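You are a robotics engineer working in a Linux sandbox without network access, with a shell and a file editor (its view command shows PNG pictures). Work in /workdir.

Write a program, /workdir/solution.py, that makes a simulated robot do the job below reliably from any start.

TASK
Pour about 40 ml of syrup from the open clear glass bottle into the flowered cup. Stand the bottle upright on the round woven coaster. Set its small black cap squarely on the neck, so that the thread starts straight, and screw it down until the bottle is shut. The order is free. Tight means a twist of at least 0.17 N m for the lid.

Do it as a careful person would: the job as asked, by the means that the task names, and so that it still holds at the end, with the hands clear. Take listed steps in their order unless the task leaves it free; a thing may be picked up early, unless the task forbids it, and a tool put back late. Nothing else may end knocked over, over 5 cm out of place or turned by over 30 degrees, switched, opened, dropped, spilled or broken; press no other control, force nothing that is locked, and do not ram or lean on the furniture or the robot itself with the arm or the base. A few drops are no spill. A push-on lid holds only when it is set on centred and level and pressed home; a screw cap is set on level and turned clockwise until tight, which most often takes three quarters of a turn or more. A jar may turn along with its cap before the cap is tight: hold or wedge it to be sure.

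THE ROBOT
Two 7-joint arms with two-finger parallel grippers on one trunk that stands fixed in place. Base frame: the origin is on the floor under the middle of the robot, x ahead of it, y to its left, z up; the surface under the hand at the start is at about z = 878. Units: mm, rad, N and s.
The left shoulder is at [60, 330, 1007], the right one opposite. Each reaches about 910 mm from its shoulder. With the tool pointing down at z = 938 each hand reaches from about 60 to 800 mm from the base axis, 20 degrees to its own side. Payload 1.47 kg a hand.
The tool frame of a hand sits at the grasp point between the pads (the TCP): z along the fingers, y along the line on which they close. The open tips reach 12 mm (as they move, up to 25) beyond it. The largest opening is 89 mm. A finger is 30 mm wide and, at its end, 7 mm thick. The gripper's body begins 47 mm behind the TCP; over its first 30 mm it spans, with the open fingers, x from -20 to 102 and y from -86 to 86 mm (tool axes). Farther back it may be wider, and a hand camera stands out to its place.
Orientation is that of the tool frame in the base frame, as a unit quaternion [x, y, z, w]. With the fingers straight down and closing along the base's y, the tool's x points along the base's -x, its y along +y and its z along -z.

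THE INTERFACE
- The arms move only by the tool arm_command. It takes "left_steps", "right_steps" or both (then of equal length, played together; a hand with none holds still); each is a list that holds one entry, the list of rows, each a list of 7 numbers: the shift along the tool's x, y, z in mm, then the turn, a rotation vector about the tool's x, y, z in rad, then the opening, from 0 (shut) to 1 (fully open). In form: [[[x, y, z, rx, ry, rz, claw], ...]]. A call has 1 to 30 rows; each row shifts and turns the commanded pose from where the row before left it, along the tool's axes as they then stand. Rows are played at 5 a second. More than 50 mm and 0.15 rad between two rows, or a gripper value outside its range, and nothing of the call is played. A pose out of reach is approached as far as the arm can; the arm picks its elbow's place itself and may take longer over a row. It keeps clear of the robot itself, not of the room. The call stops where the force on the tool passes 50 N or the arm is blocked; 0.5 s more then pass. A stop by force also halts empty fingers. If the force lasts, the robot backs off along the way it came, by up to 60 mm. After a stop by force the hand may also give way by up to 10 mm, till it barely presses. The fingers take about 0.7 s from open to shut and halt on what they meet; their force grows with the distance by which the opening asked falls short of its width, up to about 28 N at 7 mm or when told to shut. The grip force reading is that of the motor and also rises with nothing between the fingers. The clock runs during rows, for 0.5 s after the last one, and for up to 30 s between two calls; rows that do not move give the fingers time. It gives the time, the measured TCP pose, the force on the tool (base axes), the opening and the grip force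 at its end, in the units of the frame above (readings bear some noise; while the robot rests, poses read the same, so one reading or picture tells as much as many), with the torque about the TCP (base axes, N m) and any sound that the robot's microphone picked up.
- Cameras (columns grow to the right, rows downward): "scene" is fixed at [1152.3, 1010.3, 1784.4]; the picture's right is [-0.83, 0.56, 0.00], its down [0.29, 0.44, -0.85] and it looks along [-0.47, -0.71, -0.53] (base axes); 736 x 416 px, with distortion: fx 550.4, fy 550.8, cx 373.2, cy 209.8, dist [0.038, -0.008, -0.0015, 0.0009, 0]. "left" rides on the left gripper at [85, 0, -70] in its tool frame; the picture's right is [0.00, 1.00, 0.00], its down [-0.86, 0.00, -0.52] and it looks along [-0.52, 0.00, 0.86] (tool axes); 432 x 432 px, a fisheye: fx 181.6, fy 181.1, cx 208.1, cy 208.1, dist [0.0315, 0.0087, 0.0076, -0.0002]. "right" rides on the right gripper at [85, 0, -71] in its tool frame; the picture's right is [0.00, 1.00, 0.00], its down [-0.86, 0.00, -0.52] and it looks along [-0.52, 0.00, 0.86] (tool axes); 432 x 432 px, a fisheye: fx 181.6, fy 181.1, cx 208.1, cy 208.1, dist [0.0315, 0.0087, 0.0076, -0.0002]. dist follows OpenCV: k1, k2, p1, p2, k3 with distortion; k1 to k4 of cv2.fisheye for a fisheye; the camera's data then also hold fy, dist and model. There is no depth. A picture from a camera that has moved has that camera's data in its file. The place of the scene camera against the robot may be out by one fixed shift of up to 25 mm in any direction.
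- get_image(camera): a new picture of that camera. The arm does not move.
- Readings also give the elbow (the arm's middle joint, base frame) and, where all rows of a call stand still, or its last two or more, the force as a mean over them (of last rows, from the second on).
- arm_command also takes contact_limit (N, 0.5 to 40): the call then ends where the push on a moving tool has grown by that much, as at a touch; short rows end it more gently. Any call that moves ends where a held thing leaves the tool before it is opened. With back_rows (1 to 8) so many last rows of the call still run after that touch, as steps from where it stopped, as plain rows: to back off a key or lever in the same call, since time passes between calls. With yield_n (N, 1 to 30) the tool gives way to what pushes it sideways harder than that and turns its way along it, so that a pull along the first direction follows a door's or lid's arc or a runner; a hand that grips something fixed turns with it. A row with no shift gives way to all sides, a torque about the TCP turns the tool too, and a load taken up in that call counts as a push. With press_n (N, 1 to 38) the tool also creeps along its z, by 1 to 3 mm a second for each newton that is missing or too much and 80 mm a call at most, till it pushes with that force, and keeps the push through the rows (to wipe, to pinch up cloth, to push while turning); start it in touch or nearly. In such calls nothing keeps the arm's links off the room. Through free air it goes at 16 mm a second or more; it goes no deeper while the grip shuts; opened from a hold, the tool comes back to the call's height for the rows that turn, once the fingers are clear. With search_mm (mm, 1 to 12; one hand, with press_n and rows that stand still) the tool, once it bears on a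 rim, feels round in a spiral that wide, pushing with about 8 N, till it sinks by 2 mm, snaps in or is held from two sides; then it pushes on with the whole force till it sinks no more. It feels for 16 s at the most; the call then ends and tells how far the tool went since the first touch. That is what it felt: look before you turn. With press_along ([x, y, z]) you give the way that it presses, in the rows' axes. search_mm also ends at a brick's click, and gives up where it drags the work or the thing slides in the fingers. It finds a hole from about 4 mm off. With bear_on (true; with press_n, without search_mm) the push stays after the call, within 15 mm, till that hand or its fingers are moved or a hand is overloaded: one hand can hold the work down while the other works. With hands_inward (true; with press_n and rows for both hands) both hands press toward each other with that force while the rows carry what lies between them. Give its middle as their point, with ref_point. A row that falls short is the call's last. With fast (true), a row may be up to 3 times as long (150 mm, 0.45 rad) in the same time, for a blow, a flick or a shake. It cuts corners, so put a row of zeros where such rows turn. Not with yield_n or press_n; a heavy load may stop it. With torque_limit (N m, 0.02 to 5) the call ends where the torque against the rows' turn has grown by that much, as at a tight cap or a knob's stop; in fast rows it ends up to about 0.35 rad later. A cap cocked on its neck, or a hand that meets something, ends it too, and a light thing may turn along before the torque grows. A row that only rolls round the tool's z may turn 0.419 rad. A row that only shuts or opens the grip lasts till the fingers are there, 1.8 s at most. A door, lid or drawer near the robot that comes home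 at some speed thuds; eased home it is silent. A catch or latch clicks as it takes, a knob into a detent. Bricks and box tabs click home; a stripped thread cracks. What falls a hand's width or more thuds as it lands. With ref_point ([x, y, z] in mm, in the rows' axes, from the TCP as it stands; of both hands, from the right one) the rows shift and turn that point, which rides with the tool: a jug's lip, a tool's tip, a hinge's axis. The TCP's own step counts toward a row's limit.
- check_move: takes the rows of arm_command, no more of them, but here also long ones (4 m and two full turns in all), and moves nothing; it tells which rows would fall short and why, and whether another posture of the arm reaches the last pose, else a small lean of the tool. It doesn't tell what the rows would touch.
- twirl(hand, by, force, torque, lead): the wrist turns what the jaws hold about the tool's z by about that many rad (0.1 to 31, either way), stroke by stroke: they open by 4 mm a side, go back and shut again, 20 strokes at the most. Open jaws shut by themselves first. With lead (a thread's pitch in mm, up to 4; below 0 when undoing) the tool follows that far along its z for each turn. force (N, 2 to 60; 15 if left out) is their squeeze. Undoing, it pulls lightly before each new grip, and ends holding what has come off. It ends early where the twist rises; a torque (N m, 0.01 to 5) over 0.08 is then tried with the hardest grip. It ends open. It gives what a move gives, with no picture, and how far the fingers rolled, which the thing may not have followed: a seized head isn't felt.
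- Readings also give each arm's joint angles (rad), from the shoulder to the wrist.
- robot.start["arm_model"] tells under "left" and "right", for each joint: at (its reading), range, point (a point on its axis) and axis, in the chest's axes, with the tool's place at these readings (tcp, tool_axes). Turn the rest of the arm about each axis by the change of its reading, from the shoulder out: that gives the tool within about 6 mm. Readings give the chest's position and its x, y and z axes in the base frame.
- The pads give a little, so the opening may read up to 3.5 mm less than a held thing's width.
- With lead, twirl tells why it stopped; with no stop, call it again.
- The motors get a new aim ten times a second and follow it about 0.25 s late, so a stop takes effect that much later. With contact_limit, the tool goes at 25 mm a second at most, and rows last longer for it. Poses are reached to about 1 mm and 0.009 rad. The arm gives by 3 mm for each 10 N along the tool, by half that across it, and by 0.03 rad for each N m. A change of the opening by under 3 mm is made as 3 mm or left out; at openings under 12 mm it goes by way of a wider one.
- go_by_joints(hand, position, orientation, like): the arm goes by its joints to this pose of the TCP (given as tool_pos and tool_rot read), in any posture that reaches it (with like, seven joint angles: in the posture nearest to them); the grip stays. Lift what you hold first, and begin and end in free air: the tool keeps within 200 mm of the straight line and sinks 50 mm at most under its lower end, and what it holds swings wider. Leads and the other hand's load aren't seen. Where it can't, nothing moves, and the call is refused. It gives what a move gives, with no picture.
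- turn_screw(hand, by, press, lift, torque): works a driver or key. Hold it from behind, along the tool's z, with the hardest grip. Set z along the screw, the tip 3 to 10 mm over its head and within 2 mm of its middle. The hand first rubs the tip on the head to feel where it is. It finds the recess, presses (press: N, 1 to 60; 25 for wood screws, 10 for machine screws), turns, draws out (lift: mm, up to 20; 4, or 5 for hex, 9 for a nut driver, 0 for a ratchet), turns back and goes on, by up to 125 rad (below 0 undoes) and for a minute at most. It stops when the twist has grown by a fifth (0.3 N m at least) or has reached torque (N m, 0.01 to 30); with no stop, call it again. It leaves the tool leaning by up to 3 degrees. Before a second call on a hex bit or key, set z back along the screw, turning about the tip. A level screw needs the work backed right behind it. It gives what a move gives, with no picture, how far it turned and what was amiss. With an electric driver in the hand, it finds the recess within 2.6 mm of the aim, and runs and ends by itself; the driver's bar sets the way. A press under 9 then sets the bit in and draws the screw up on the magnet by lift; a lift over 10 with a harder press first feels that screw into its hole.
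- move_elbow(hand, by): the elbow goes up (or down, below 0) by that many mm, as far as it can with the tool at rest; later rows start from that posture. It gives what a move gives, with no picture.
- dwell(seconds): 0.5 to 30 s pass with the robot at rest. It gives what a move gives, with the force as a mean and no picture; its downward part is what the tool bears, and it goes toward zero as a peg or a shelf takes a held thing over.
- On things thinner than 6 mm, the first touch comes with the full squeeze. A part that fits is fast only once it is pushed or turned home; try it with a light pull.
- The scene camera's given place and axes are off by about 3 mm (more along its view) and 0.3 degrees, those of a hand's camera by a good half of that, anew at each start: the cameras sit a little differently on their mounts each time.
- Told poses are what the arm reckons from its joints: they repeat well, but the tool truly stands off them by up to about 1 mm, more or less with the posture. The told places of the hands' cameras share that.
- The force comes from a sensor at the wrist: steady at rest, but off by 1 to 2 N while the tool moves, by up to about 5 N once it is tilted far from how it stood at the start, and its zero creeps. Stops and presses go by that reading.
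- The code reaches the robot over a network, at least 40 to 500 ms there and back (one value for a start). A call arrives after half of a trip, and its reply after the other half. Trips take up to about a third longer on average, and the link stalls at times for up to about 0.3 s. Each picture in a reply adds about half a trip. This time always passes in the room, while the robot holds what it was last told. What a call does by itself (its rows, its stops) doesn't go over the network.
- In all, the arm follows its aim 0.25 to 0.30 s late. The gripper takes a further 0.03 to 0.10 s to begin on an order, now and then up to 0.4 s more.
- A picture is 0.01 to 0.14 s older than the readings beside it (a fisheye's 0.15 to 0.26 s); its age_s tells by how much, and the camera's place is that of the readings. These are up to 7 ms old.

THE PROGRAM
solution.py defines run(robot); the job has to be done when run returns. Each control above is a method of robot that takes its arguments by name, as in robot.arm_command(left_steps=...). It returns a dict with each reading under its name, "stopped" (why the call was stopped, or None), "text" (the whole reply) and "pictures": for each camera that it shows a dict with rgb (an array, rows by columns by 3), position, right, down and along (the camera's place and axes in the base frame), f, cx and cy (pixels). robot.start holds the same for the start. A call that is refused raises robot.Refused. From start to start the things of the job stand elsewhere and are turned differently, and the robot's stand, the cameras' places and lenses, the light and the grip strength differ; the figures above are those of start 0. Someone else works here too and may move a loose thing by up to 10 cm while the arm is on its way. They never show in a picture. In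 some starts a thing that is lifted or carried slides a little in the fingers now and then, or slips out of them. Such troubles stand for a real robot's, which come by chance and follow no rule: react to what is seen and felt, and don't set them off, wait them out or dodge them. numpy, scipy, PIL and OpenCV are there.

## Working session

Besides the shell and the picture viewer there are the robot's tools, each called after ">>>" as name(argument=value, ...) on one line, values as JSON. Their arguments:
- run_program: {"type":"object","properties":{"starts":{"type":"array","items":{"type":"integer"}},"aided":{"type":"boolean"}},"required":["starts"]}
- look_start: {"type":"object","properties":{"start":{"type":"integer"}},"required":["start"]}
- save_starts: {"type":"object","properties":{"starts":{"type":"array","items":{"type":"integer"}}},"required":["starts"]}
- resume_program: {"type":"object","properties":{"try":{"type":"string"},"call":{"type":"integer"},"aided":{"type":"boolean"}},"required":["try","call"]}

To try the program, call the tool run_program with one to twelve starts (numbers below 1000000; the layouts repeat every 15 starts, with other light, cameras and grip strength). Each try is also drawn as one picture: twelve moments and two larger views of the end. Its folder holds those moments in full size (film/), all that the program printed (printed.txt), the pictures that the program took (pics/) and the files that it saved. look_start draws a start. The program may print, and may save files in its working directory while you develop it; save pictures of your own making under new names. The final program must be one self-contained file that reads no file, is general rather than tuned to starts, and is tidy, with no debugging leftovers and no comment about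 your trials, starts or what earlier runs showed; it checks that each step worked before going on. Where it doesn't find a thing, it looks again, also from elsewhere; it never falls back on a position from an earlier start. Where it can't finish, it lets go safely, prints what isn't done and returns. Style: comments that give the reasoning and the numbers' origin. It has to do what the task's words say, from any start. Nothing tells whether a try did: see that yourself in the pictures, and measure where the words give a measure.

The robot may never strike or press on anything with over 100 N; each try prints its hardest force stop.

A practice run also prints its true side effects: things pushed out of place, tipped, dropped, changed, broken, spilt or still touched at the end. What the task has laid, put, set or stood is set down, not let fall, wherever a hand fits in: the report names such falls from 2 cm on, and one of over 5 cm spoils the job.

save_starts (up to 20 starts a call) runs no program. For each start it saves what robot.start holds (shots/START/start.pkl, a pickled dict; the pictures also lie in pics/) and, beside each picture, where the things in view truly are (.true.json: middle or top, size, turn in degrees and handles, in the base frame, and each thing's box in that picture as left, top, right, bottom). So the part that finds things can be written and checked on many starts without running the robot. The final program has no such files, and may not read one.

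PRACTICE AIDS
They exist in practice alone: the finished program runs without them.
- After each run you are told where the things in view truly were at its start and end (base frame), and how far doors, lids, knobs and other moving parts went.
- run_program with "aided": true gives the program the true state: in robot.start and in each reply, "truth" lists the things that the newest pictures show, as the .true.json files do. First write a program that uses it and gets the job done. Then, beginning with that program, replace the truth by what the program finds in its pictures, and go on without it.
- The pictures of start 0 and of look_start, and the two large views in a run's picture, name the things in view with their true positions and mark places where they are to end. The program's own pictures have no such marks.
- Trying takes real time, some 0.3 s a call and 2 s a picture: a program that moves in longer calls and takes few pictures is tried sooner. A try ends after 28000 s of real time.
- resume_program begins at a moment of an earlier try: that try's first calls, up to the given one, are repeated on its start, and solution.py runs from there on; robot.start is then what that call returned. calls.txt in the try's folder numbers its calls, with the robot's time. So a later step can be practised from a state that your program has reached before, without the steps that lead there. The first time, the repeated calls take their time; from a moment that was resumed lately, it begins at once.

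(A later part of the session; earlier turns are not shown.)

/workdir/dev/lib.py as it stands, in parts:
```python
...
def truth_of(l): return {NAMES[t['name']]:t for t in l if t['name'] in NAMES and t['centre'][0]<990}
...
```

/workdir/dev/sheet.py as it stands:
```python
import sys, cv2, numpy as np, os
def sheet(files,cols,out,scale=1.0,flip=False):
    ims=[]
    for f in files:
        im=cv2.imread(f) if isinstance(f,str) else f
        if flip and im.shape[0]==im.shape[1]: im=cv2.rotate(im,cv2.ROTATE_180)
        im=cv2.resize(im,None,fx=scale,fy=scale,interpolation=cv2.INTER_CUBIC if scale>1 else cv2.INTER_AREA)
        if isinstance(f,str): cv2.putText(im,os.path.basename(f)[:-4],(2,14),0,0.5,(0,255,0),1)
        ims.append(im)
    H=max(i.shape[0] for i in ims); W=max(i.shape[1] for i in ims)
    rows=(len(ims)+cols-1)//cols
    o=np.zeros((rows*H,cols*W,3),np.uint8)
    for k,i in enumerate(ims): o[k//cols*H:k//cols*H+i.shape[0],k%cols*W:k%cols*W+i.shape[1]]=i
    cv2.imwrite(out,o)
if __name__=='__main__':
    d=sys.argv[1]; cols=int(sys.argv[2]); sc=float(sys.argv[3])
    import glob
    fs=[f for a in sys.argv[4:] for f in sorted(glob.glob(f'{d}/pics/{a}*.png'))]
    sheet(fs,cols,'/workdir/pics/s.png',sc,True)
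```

>>> run_program(starts=[6], aided=true)

```text
start 6: the program ran to its end; ended at 393 s after 182 calls; force stops 0; side effects: woven coaster was pushed out of place; picture: runs/009_start6/film.png
truly, at the start (base frame, mm): syrup bottle middle [494.0, -184.0, 971.0], turned -52.0 degrees; floral cup middle [697.0, 186.0, 914.0], turned 41.0 degrees; woven coaster middle [515.0, 24.0, 883.0], turned 5.0 degrees; lid middle [580.0, -200.0, 891.0], turned -90.0 degrees
truly, at the end (base frame, mm): syrup bottle middle [408.0, -114.0, 977.0], turned -126.0 degrees; floral cup middle [697.0, 186.0, 914.0], turned 41.0 degrees; woven coaster middle [402.0, -119.0, 883.0], turned 22.0 degrees; lid middle [408.0, -114.0, 1061.0], turned -13.0 degrees
truly, parts that move: salt mill top turns from 0 (shut) to 360 (open) degrees: 0 at the start, 0 to 0 on the way, 0 at the end
w 3 (left hand): the force on the tool changed by as much as was asked; the commanded pose now lies on the row's line, as far along as the tool got {"left joints allow a turn about the tool's z of": [5.411, -1.92], 'stopped in row 3 (left hand)': "the force on the tool changed by as much as was asked; the commanded pose now lies on the row's line, as far along as the tool got"} 
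  137 272.0 cap>pick_cap>lower>play arm_command stopped in row 14 (right hand): the force on the tool changed by as much as was asked; the commanded pose now lies on the row's line, as far along as the tool got {"right joints allow a turn about the tool's z of": [1.222, -5.411], 'stopped in row 14 (right hand)': "the force on the tool changed by as much as was asked; the commanded pose now lies on the row's line, as far along as the tool got"} 
held cap [ 0.   0.  26.5] [ 0.67 -0.43 24.6 ] {'name': 'lid', 'centre': [580.0, -201.0, 952.0], 'size': [36.0, 36.0, 22.0], 'yaw': -90.0, 'tilt': 0, 'foot_top_z': [941.0, 963.0]}
held cap [ 0.   0.  26.5] [ 0.45  0.63 20.4 ] {'name': 'lid', 'centre': [446.0, -59.0, 1111.0], 'size': [36.0, 36.0, 22.0], 'yaw': -90.0, 'tilt': 1, 'foot_top_z': [1100.0, 1123.0]}
neck [445.61 -57.58 880.  ] {'name': 'syrup bottle', 'centre': [448.0, -50.0, 971.0], 'size': [75.0, 52.0, 183.0], 'yaw': -105.0, 'tilt': 0, 'foot_top_z': [880.0, 1063.0]}
held cap [ 0.   0.  20.4] [-0.06 -0.27 20.4 ] {'name': 'lid', 'centre': [448.0, -50.0, 1084.0], 'size': [36.0, 36.0, 22.0], 'yaw': -90.0, 'tilt': 1, 'foot_top_z': [1073.0, 1095.0]}
neck [445.61 -57.58 880.  ] {'name': 'syrup bottle', 'centre': [448.0, -50.0, 971.0], 'size': [75.0, 52.0, 183.0], 'yaw': -105.0, 'tilt': 0, 'foot_top_z': [880.0, 1063.0]}
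  150 306.8 cap>seat_cap>play arm_command None {"right joints allow a turn about the tool's z of": [0.698, -5.236], 'the right tool went since the first touch': [-0.2, 0.1, 0.0]} 
  153 344.8 cap>screw_cap twirl the twist at the wrist rose to the torque asked for {'fingers rolled': 4.328, 'strokes': 4} 
  176 383.6 stand_on_coaster>set_down>lower>play arm_command stopped in row 16 (left hand): the force on the tool changed by as much as was asked; the commanded pose now lies on the row's line, as far along as the tool got {"left joints allow a turn about the tool's z of": [5.236, -1.92], 'stopped in row 16 (left hand)': "the force on the tool changed by as much as was asked; the commanded pose now lies on the row's line, as far along as the tool got"} 
calls 182 time 392.9
```

```bash
cd /workdir; cut -c1-330 runs/009_start6/printed.txt | head -20; cat > dev/tr.py <<'E'
exec(open('/workdir/dev/lib.py').read())
s,log=pickle.load(open(f'{sys.argv[1]}/log.pkl','rb')); lo,hi=(int(a) for a in sys.argv[2:4]); last=None; T={}
for i,(n,tag,kw,r) in enumerate(log,1):
    ch=''
    for k,t in truth_of(r.get('truth',[])).items():
        v=(t['centre'],t['yaw'],t['tilt'])
        if T.get(k)!=v: ch+=f' {k}{[int(x) for x in t["centre"]]}y{t["yaw"]:.0f}t{t["tilt"]}'; T[k]=v
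    if lo<=i<=hi and (ch or n not in('dwell','check_move')):
        h=kw.get('hand') or kw.get('camera') or ('left' if 'left_steps' in kw else 'right')
        print(i,r.get('time',''),tag[0][-34:],n[:6],h[0],np.array(r.get(h+'_tool_pos',[])).round(),r.get(h+'_grip_width',''),'STOP' if r.get('stopped') else '',ch)
E
python3 dev/tr.py runs/009_start6 1 200 | grep -v "^[0-9]* [0-9.]* .*pulse.*arm_co" | cut -c1-200
```

```text
gauge [0.43, 1.51, -3.46] [-0.24, 0.01, -0.08] 51.5 {'name': 'syrup bottle', 'centre': [586.0, 78.0, 997.0], 'size': [75.0, 52.0, 183.0], 'yaw': -48.0, 'tilt': 25, 'foot_top_z': [896.0, 1098.0]}
gauge [0.41, 1.39, -3.36] [-0.23, 0.03, -0.08] 51.5 {'name': 'syrup bottle', 'centre': [584.0, 80.0, 994.0], 'size': [75.0, 52.0, 183.0], 'yaw': -49.0, 'tilt': 23, 'foot_top_z': [893.0, 1094.0]}
gauge [0.37, 1.53, -3.38] [-0.24, 0.02, -0.07] 51.5 {'name': 'syrup bottle', 'centre': [582.0, 87.0, 983.0], 'size': [75.0, 52.0, 183.0], 'yaw': -49.0, 'tilt': 20, 'foot_top_z': [883.0, 1083.0]}
gauge [0.3, 1.46, -3.25] [-0.25, 0.0, -0.07] 51.5 {'name': 'syrup bottle', 'centre': [580.0, 90.0, 979.0], 'size': [75.0, 52.0, 183.0], 'yaw': -49.0, 'tilt': 20, 'foot_top_z': [879.0, 1080.0]}
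gauge [0.23, 1.69, -1.93] [-0.17, -0.06, -0.04] 51.2 {'name': 'syrup bottle', 'centre': [578.0, 92.0, 975.0], 'size': [75.0, 52.0, 183.0], 'yaw': -49.0, 'tilt': 19, 'foot_top_z': [875.0, 1075.0]}
gauge [-1.2, -0.84, 8.69] [-0.36, 0.09, -0.04] 51.2 {'name': 'syrup bottle', 'centre': [577.0, 95.0, 975.0], 'size': [75.0, 52.0, 183.0], 'yaw': -50.0, 'tilt': 15, 'foot_top_z': [876.0, 1074.0]}
  121 246.1 cap>stand_for_capping>set_down>lower>play arm_command stopped in row 3 (left hand): the force on the tool changed by as much as was asked; the commanded pose now lies on the row's line, as far along as the tool got {"left joints allow a turn about the tool's z of": [5.411, -1.92], 'stopped in row 3 (left hand)': "the
  137 272.0 cap>pick_cap>lower>play arm_command stopped in row 14 (right hand): the force on the tool changed by as much as was asked; the commanded pose now lies on the row's line, as far along as the tool got {"right joints allow a turn about the tool's z of": [1.222, -5.411], 'stopped in row 14 (right hand)': "the force on th
held cap [ 0.   0.  26.5] [ 0.67 -0.43 24.6 ] {'name': 'lid', 'centre': [580.0, -201.0, 952.0], 'size': [36.0, 36.0, 22.0], 'yaw': -90.0, 'tilt': 0, 'foot_top_z': [941.0, 963.0]}
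held cap [ 0.   0.  26.5] [ 0.45  0.63 20.4 ] {'name': 'lid', 'centre': [446.0, -59.0, 1111.0], 'size': [36.0, 36.0, 22.0], 'yaw': -90.0, 'tilt': 1, 'foot_top_z': [1100.0, 1123.0]}
neck [445.61 -57.58 880.  ] {'name': 'syrup bottle', 'centre': [448.0, -50.0, 971.0], 'size': [75.0, 52.0, 183.0], 'yaw': -105.0, 'tilt': 0, 'foot_top_z': [880.0, 1063.0]}
held cap [ 0.   0.  20.4] [-0.06 -0.27 20.4 ] {'name': 'lid', 'centre': [448.0, -50.0, 1084.0], 'size': [36.0, 36.0, 22.0], 'yaw': -90.0, 'tilt': 1, 'foot_top_z': [1073.0, 1095.0]}
neck [445.61 -57.58 880.  ] {'name': 'syrup bottle', 'centre': [448.0, -50.0, 971.0], 'size': [75.0, 52.0, 183.0], 'yaw': -105.0, 'tilt': 0, 'foot_top_z': [880.0, 1063.0]}
  150 306.8 cap>seat_cap>play arm_command None {"right joints allow a turn about the tool's z of": [0.698, -5.236], 'the right tool went since the first touch': [-0.2, 0.1, 0.0]} 
  153 344.8 cap>screw_cap twirl the twist at the wrist rose to the torque asked for {'fingers rolled': 4.328, 'strokes': 4} 
  176 383.6 stand_on_coaster>set_down>lower>play arm_command stopped in row 16 (left hand): the force on the tool changed by as much as was asked; the commanded pose now lies on the row's line, as far along as the tool got {"left joints allow a turn about the tool's z of": [5.236, -1.92], 'stopped in row 16 (left hand)': "the fo
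calls 182 time 392.9
1 0.9 recover>grip>play arm_co r [ 332. -208. 1234.] 88.8   bottle[494, -184, 971]y-52t0 cup[697, 186, 914]y41t0 coaster[515, 24, 883]y5t0 cap[580, -200, 891]y-90t0
2 7.6 survey>go_to_one_of>begin>swing go_by_ l [ 520.  171. 1250.] 88.8  
4 8.8 survey>go_to_one_of>move>play arm_co l [ 519.  169. 1251.] 88.8  
6  survey>picture get_im l []   
7 17.3 survey>go_to_one_of>begin>swing go_by_ r [ 520. -170. 1250.] 88.8  
9 18.5 survey>go_to_one_of>move>play arm_co r [ 520. -169. 1250.] 88.8  
11  survey>picture get_im r []   
12 21.1 recover>grip>play arm_co r [ 520. -169. 1250.] 88.8  
14 25.8 ake_vantage>go_to_one_of>move>play arm_co r [ 634.   56. 1126.] 88.8  
16  pour>look>observe>picture get_im r []   
18 30.7 bottle>park>go_to_one_of>move>play arm_co l [ 381.  400. 1250.] 88.8  
20 34.7 ake_vantage>go_to_one_of>move>play arm_co r [ 465. -242. 1139.] 88.8  
22  nspect_bottle>look>observe>picture get_im r []   
24 40.2 ake_vantage>go_to_one_of>move>play arm_co r [ 438. -213. 1138.] 88.8  
26  nspect_bottle>look>observe>picture get_im r []   
28 44.1 bottle>park>go_to_one_of>move>play arm_co r [ 380. -400. 1250.] 88.8  
29 49.4 ing_bottle>take_bottle>begin>swing go_by_ l [ 411.  -26. 1220.] 88.8  
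31 51.4 bottle>take_bottle>grasp>move>play arm_co l [ 410.  -25. 1055.] 88.8  
33  >take_bottle>grasp>observe>picture get_im l []   
34 54.8 bottle>take_bottle>grasp>move>play arm_co l [ 459. -118.  995.] 88.8  
36  >take_bottle>grasp>observe>picture get_im l []   
37 58.2 bottle>take_bottle>grasp>move>play arm_co l [ 491. -178.  955.] 88.8  
39  >take_bottle>grasp>observe>picture get_im l []   
40 60.9 bottle>take_bottle>grasp>move>play arm_co l [ 492. -179.  955.] 88.8  
41 62.8 tle>grasp>shut_on_bottle>grip>play arm_co l [ 492. -179.  955.] 51.5   bottle[494, -184, 971]y-51t0
43 68.3 pour>bring_bottle>carry>move>play arm_co l [563. 116. 988.] 51.5   bottle[566, 112, 1004]y-49t1
45 73.5 ake_vantage>go_to_one_of>move>play arm_co r [ 692.   12. 1094.] 88.8  
47  pour>look>observe>picture get_im r []   
48 77.2 pour>gauge>carry>move>play arm_co l [580.  88. 984.] 51.5   bottle[586, 79, 997]y-48t25
49 80.0 pour>gauge dwell r [ 692.   12. 1094.] 88.8   bottle[586, 78, 997]y-48t25
51  pour>gauge>picture get_im l []   
54  pour>pulse>observe>picture get_im r []   
56 95.5 pour>pulse dwell r [ 692.   12. 1094.] 88.8   bottle[606, 135, 1009]y-57t86
58 99.0 pour>pulse dwell r [ 692.   12. 1094.] 88.8   bottle[606, 135, 1043]y-55t75
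60 105.8 pour>gauge>carry>move>play arm_co l [580.  88. 984.] 51.5   bottle[585, 80, 994]y-49t23
61 108.5 pour>gauge dwell r [ 692.   12. 1094.] 88.8   bottle[584, 80, 994]y-49t23
63  pour>gauge>picture get_im l []   
66  pour>pulse>observe>picture get_im r []   
68 124.5 pour>pulse dwell r [ 692.   12. 1094.] 88.8   bottle[600, 133, 1003]y-56t88
72 134.9 pour>gauge>carry>move>play arm_co l [581.  89. 984.] 51.5   bottle[582, 87, 983]y-49t20
75  pour>gauge>picture get_im l []   
78  pour>pulse>observe>picture get_im r []   
82 158.0 pour>pulse dwell r [ 692.   12. 1094.] 88.8   bottle[595, 131, 1040]y-53t75
84 165.1 pour>gauge>carry>move>play arm_co l [581.  89. 985.] 51.5   bottle[580, 90, 979]y-49t20
87  pour>gauge>picture get_im l []   
89 176.4 pour>pulse>observe>picture dwell r [ 692.   12. 1094.] 88.8   bottle[585, 128, 1038]y-52t75
90  pour>pulse>observe>picture get_im r []   
92 184.1 pour>pulse dwell r [ 692.   12. 1094.] 88.8   bottle[584, 128, 1003]y-55t93
96 194.4 pour>gauge>carry>move>play arm_co l [580.  88. 986.] 51.2   bottle[578, 92, 975]y-49t19
99  pour>gauge>picture get_im l []   
101 205.6 pour>pulse>observe>picture dwell r [ 692.   12. 1094.] 88.8   bottle[585, 128, 1036]y-52t75
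102  pour>pulse>observe>picture get_im r []   
108 225.1 pour>gauge>carry>move>play arm_co l [581.  87. 991.] 51.2   bottle[576, 95, 975]y-50t15
110 229.1 pour>gauge>picture dwell r [ 692.   12. 1094.] 88.8   bottle[577, 95, 975]y-50t15
111  pour>gauge>picture get_im l []   
112 230.4 recover>grip>play arm_co r [ 692.   12. 1094.] 88.8  
114 235.1 ake_vantage>go_to_one_of>move>play arm_co r [ 556. -220. 1057.] 88.8   bottle[577, 96, 975]y-50t15
116  cap>look>observe>picture get_im r []   
118 239.4 bottle>park>go_to_one_of>move>play arm_co r [ 380. -400. 1250.] 88.8  
120 244.8 pping>bring_bottle>carry>move>play arm_co l [448. -52. 989.] 51.2   bottle[450, -50, 972]y-105t0 coaster[404, -117, 883]y22t0
121 246.1 nd_for_capping>set_down>lower>play arm_co l [448. -53. 989.] 51.2 STOP  bottle[449, -50, 972]y-105t0
122 247.3 cap>stand_for_capping>grip>play arm_co l [446. -54. 989.] 60.8   bottle[448, -50, 971]y-105t0 coaster[403, -118, 883]y22t0
123 248.3 cap>stand_for_capping>move>play arm_co l [447. -52. 955.] 60.8  
124 250.1 r_capping>shut_on_bottle>grip>play arm_co l [448. -52. 955.] 51.2   bottle[448, -51, 971]y-105t0
126 254.6 ake_vantage>go_to_one_of>move>play arm_co r [ 555. -221. 1058.] 88.8   bottle[448, -50, 971]y-105t0
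128  cap>pick_cap>look>observe>picture get_im r []   
129 259.6 cap>pick_cap>begin>swing>rise>play arm_co r [ 555. -221. 1219.] 88.8  
130 261.6 cap>pick_cap>begin>swing go_by_ r [ 484. -225. 1220.] 88.8  
132 263.2 cap>pick_cap>grip>play arm_co r [ 484. -224. 1220.] 61.9  
133 265.4 cap>pick_cap>move>play arm_co r [ 581. -201.  982.] 61.9  
135  cap>pick_cap>observe>picture get_im r []   
136 268.4 cap>pick_cap>move>play arm_co r [ 580. -200.  935.] 61.9  
137 272.0 cap>pick_cap>lower>play arm_co r [ 580. -200.  901.] 61.9 STOP 
138 273.0 cap>pick_cap>move>play arm_co r [ 579. -200.  904.] 61.9  
139 275.0 cap>pick_cap>grip>play arm_co r [ 580. -200.  905.] 35.3  
140 276.6 cap>pick_cap>move>play arm_co r [ 580. -200.  965.] 35.3   cap[580, -201, 952]y-90t0
142  cap>pick_cap>picture get_im r []   
143 281.9 cap>pick_cap>move>play arm_co r [ 446.  -58. 1120.] 34.7   cap[446, -59, 1111]y-90t1
145  cap>seat_cap>picture get_im r []   
146 284.9 cap>seat_cap>move>play arm_co r [ 447.  -50. 1093.] 34.7   cap[447, -50, 1084]y-90t1
147 286.1 cap>seat_cap>picture dwell r [ 448.  -50. 1093.] 34.7   cap[448, -50, 1084]y-90t1
148  cap>seat_cap>picture get_im r []   
149 287.8 cap>seat_cap>move>play arm_co r [ 448.  -50. 1090.] 34.7   cap[448, -50, 1081]y-90t1
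150 306.8 cap>seat_cap>play arm_co r [ 448.  -50. 1068.] 34.7   bottle[448, -50, 972]y-105t0 coaster[402, -119, 883]y23t0 cap[448, -50, 1058]y-90t0
151 308.4 cap>seat_cap>grip>play arm_co r [ 448.  -50. 1068.] 56.0   bottle[448, -51, 972]y-105t0 cap[448, -51, 1059]y-90t0
152 309.4 cap>screw_cap>move>play arm_co r [ 448.  -48. 1067.] 56.0  
153 344.8 cap>screw_cap twirl r [ 448.  -51. 1064.] 52.1 STOP  bottle[448, -50, 972]y-106t0 cap[448, -50, 1056]y7t0
154 346.0 cap>screw_cap>grip>play arm_co r [ 448.  -51. 1064.] 70.0  
155 347.4 cap>screw_cap>shift>move>play arm_co r [ 448.  -52. 1114.] 70.0  
156 348.6 cap>screw_cap>grip>play arm_co r [ 448.  -52. 1114.] 88.8  
157 349.6 recover>grip>play arm_co r [ 448.  -52. 1114.] 88.8  
159 355.5 ake_vantage>go_to_one_of>move>play arm_co r [ 343. -124. 1100.] 88.8  
161  nd_on_coaster>look>observe>picture get_im r []   
162 358.6 go_to_one_of>begin>swing>rise>play arm_co r [ 344. -124. 1219.] 88.8  
163 364.0 ttle>park>go_to_one_of>begin>swing go_by_ r [ 381. -400. 1250.] 88.8  
165 365.2 bottle>park>go_to_one_of>move>play arm_co r [ 379. -400. 1250.] 88.8  
167 368.3 aster>bring_bottle>carry>move>play arm_co l [ 407. -114.  990.] 51.2   bottle[408, -113, 1004]y-125t0 cap[409, -112, 1088]y-12t0
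168 369.4 stand_on_coaster>carry>move>play arm_co l [ 406. -115. 1016.] 51.2   bottle[408, -114, 1030]y-126t0 cap[408, -114, 1114]y-13t0
170 373.2 ake_vantage>go_to_one_of>move>play arm_co r [ 279. -195. 1057.] 88.8  
172  nd_on_coaster>look>observe>picture get_im r []   
174 378.5 oaster>park>go_to_one_of>move>play arm_co r [ 378. -401. 1250.] 88.8  
175 379.7 stand_on_coaster>carry>move>play arm_co l [ 406. -114.  990.] 51.2   bottle[408, -113, 1004]y-126t1 cap[408, -112, 1088]y-13t1
176 383.6 and_on_coaster>set_down>lower>play arm_co l [ 406. -115.  964.] 51.2 STOP  bottle[408, -113, 978]y-126t1 coaster[402, -119, 883]y22t0 cap[408, -113, 1062]y-13t1
177 385.0 stand_on_coaster>release>grip>play arm_co l [ 406. -115.  964.] 88.8   bottle[408, -114, 977]y-126t0 cap[408, -114, 1061]y-13t0
178 386.8 on_coaster>release>shift>move>play arm_co l [ 467.  -54. 1013.] 88.8  
180  stand_on_coaster>observe>picture get_im l []   
182 392.9 park>go_to_one_of>move>play arm_co l [ 380.  398. 1250.] 88.8  
```

View /workdir/runs/009_start6/film.png

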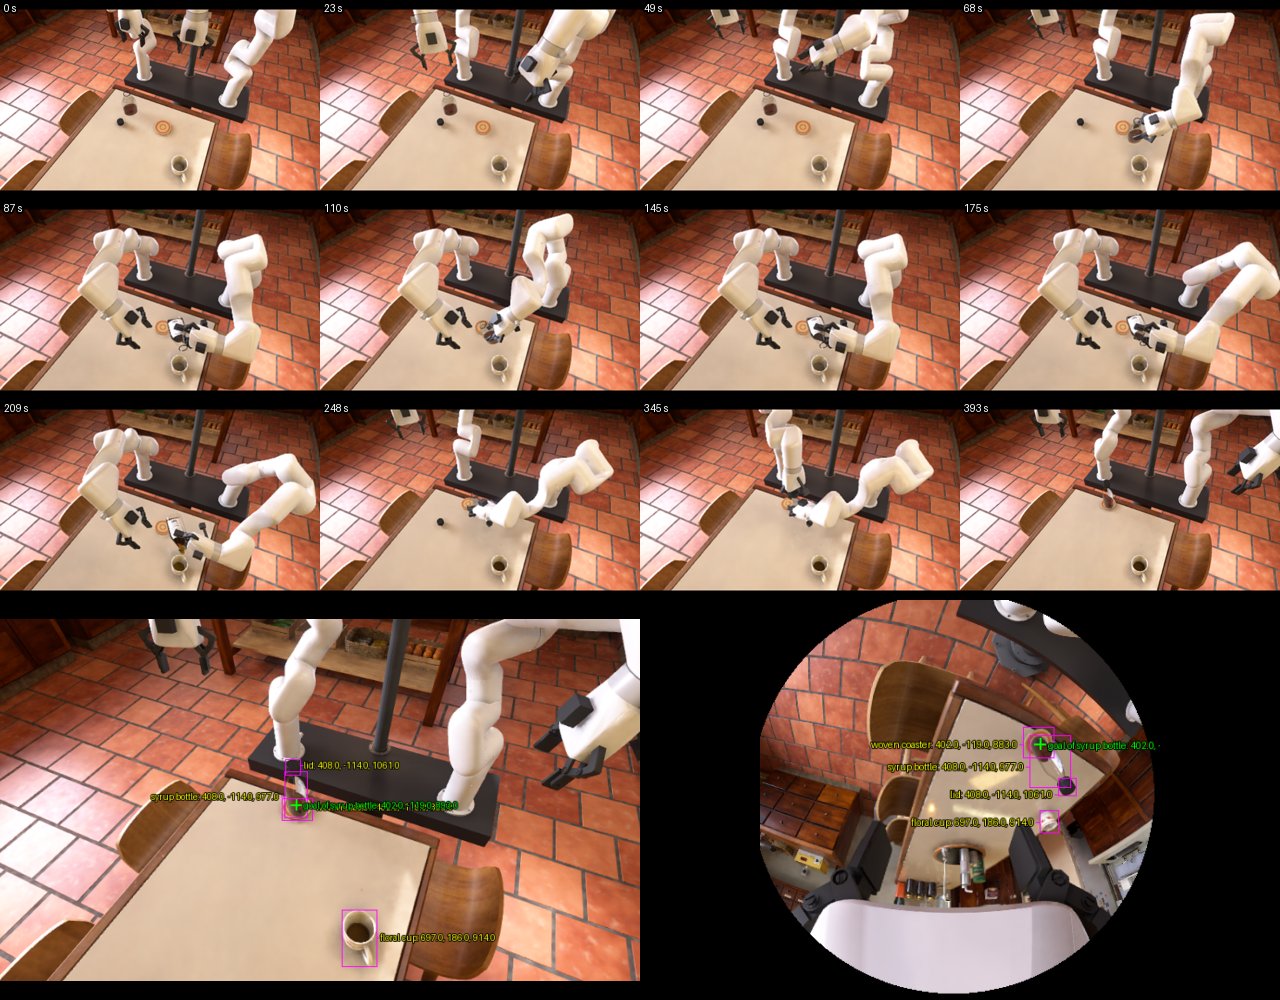

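```bash
cd /workdir && ls runs/009_start6/pics/*.png | xargs -n1 basename | tr '\n' ' '; python3 dev/sheet.py runs/009_start6 4 0.85 022 026 033 036 039 090 135 142 145 148 172 180
```

```text
000_left.png 000_right.png 000_scene.png 007_left.png 013_right.png 019_right.png 027_right.png 032_right.png 040_left.png 044_left.png 047_left.png 058_right.png 063_left.png 067_right.png 079_left.png 083_right.png 094_left.png 098_right.png 109_left.png 113_right.png 124_left.png 127_right.png 138_left.png 144_right.png 157_right.png 165_right.png 173_right.png 176_right.png 179_right.png 194_right.png 206_right.png 215_left.png Traceback (most recent call last):
  File "/workdir/dev/sheet.py", line 19, in <module>
    sheet(fs,cols,'/workdir/pics/s.png',sc,True)
    ~~~~~^^^^^^^^^^^^^^^^^^^^^^^^^^^^^^^^^^^^^^^
  File "/workdir/dev/sheet.py", line 10, in sheet
    H=max(i.shape[0] for i in ims); W=max(i.shape[1] for i in ims)
ValueError: max() iterable argument is empty
```

View /workdir/pics/s.png

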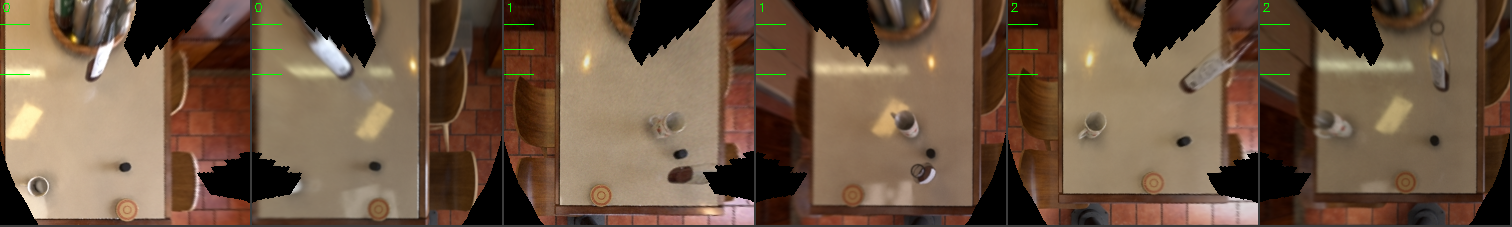

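```bash
cd /workdir && python3 dev/sheet.py runs/009_start6 4 0.85 027 032 040 044 047 127 165 173 176 179 206 215
```

```text
(no output)
```

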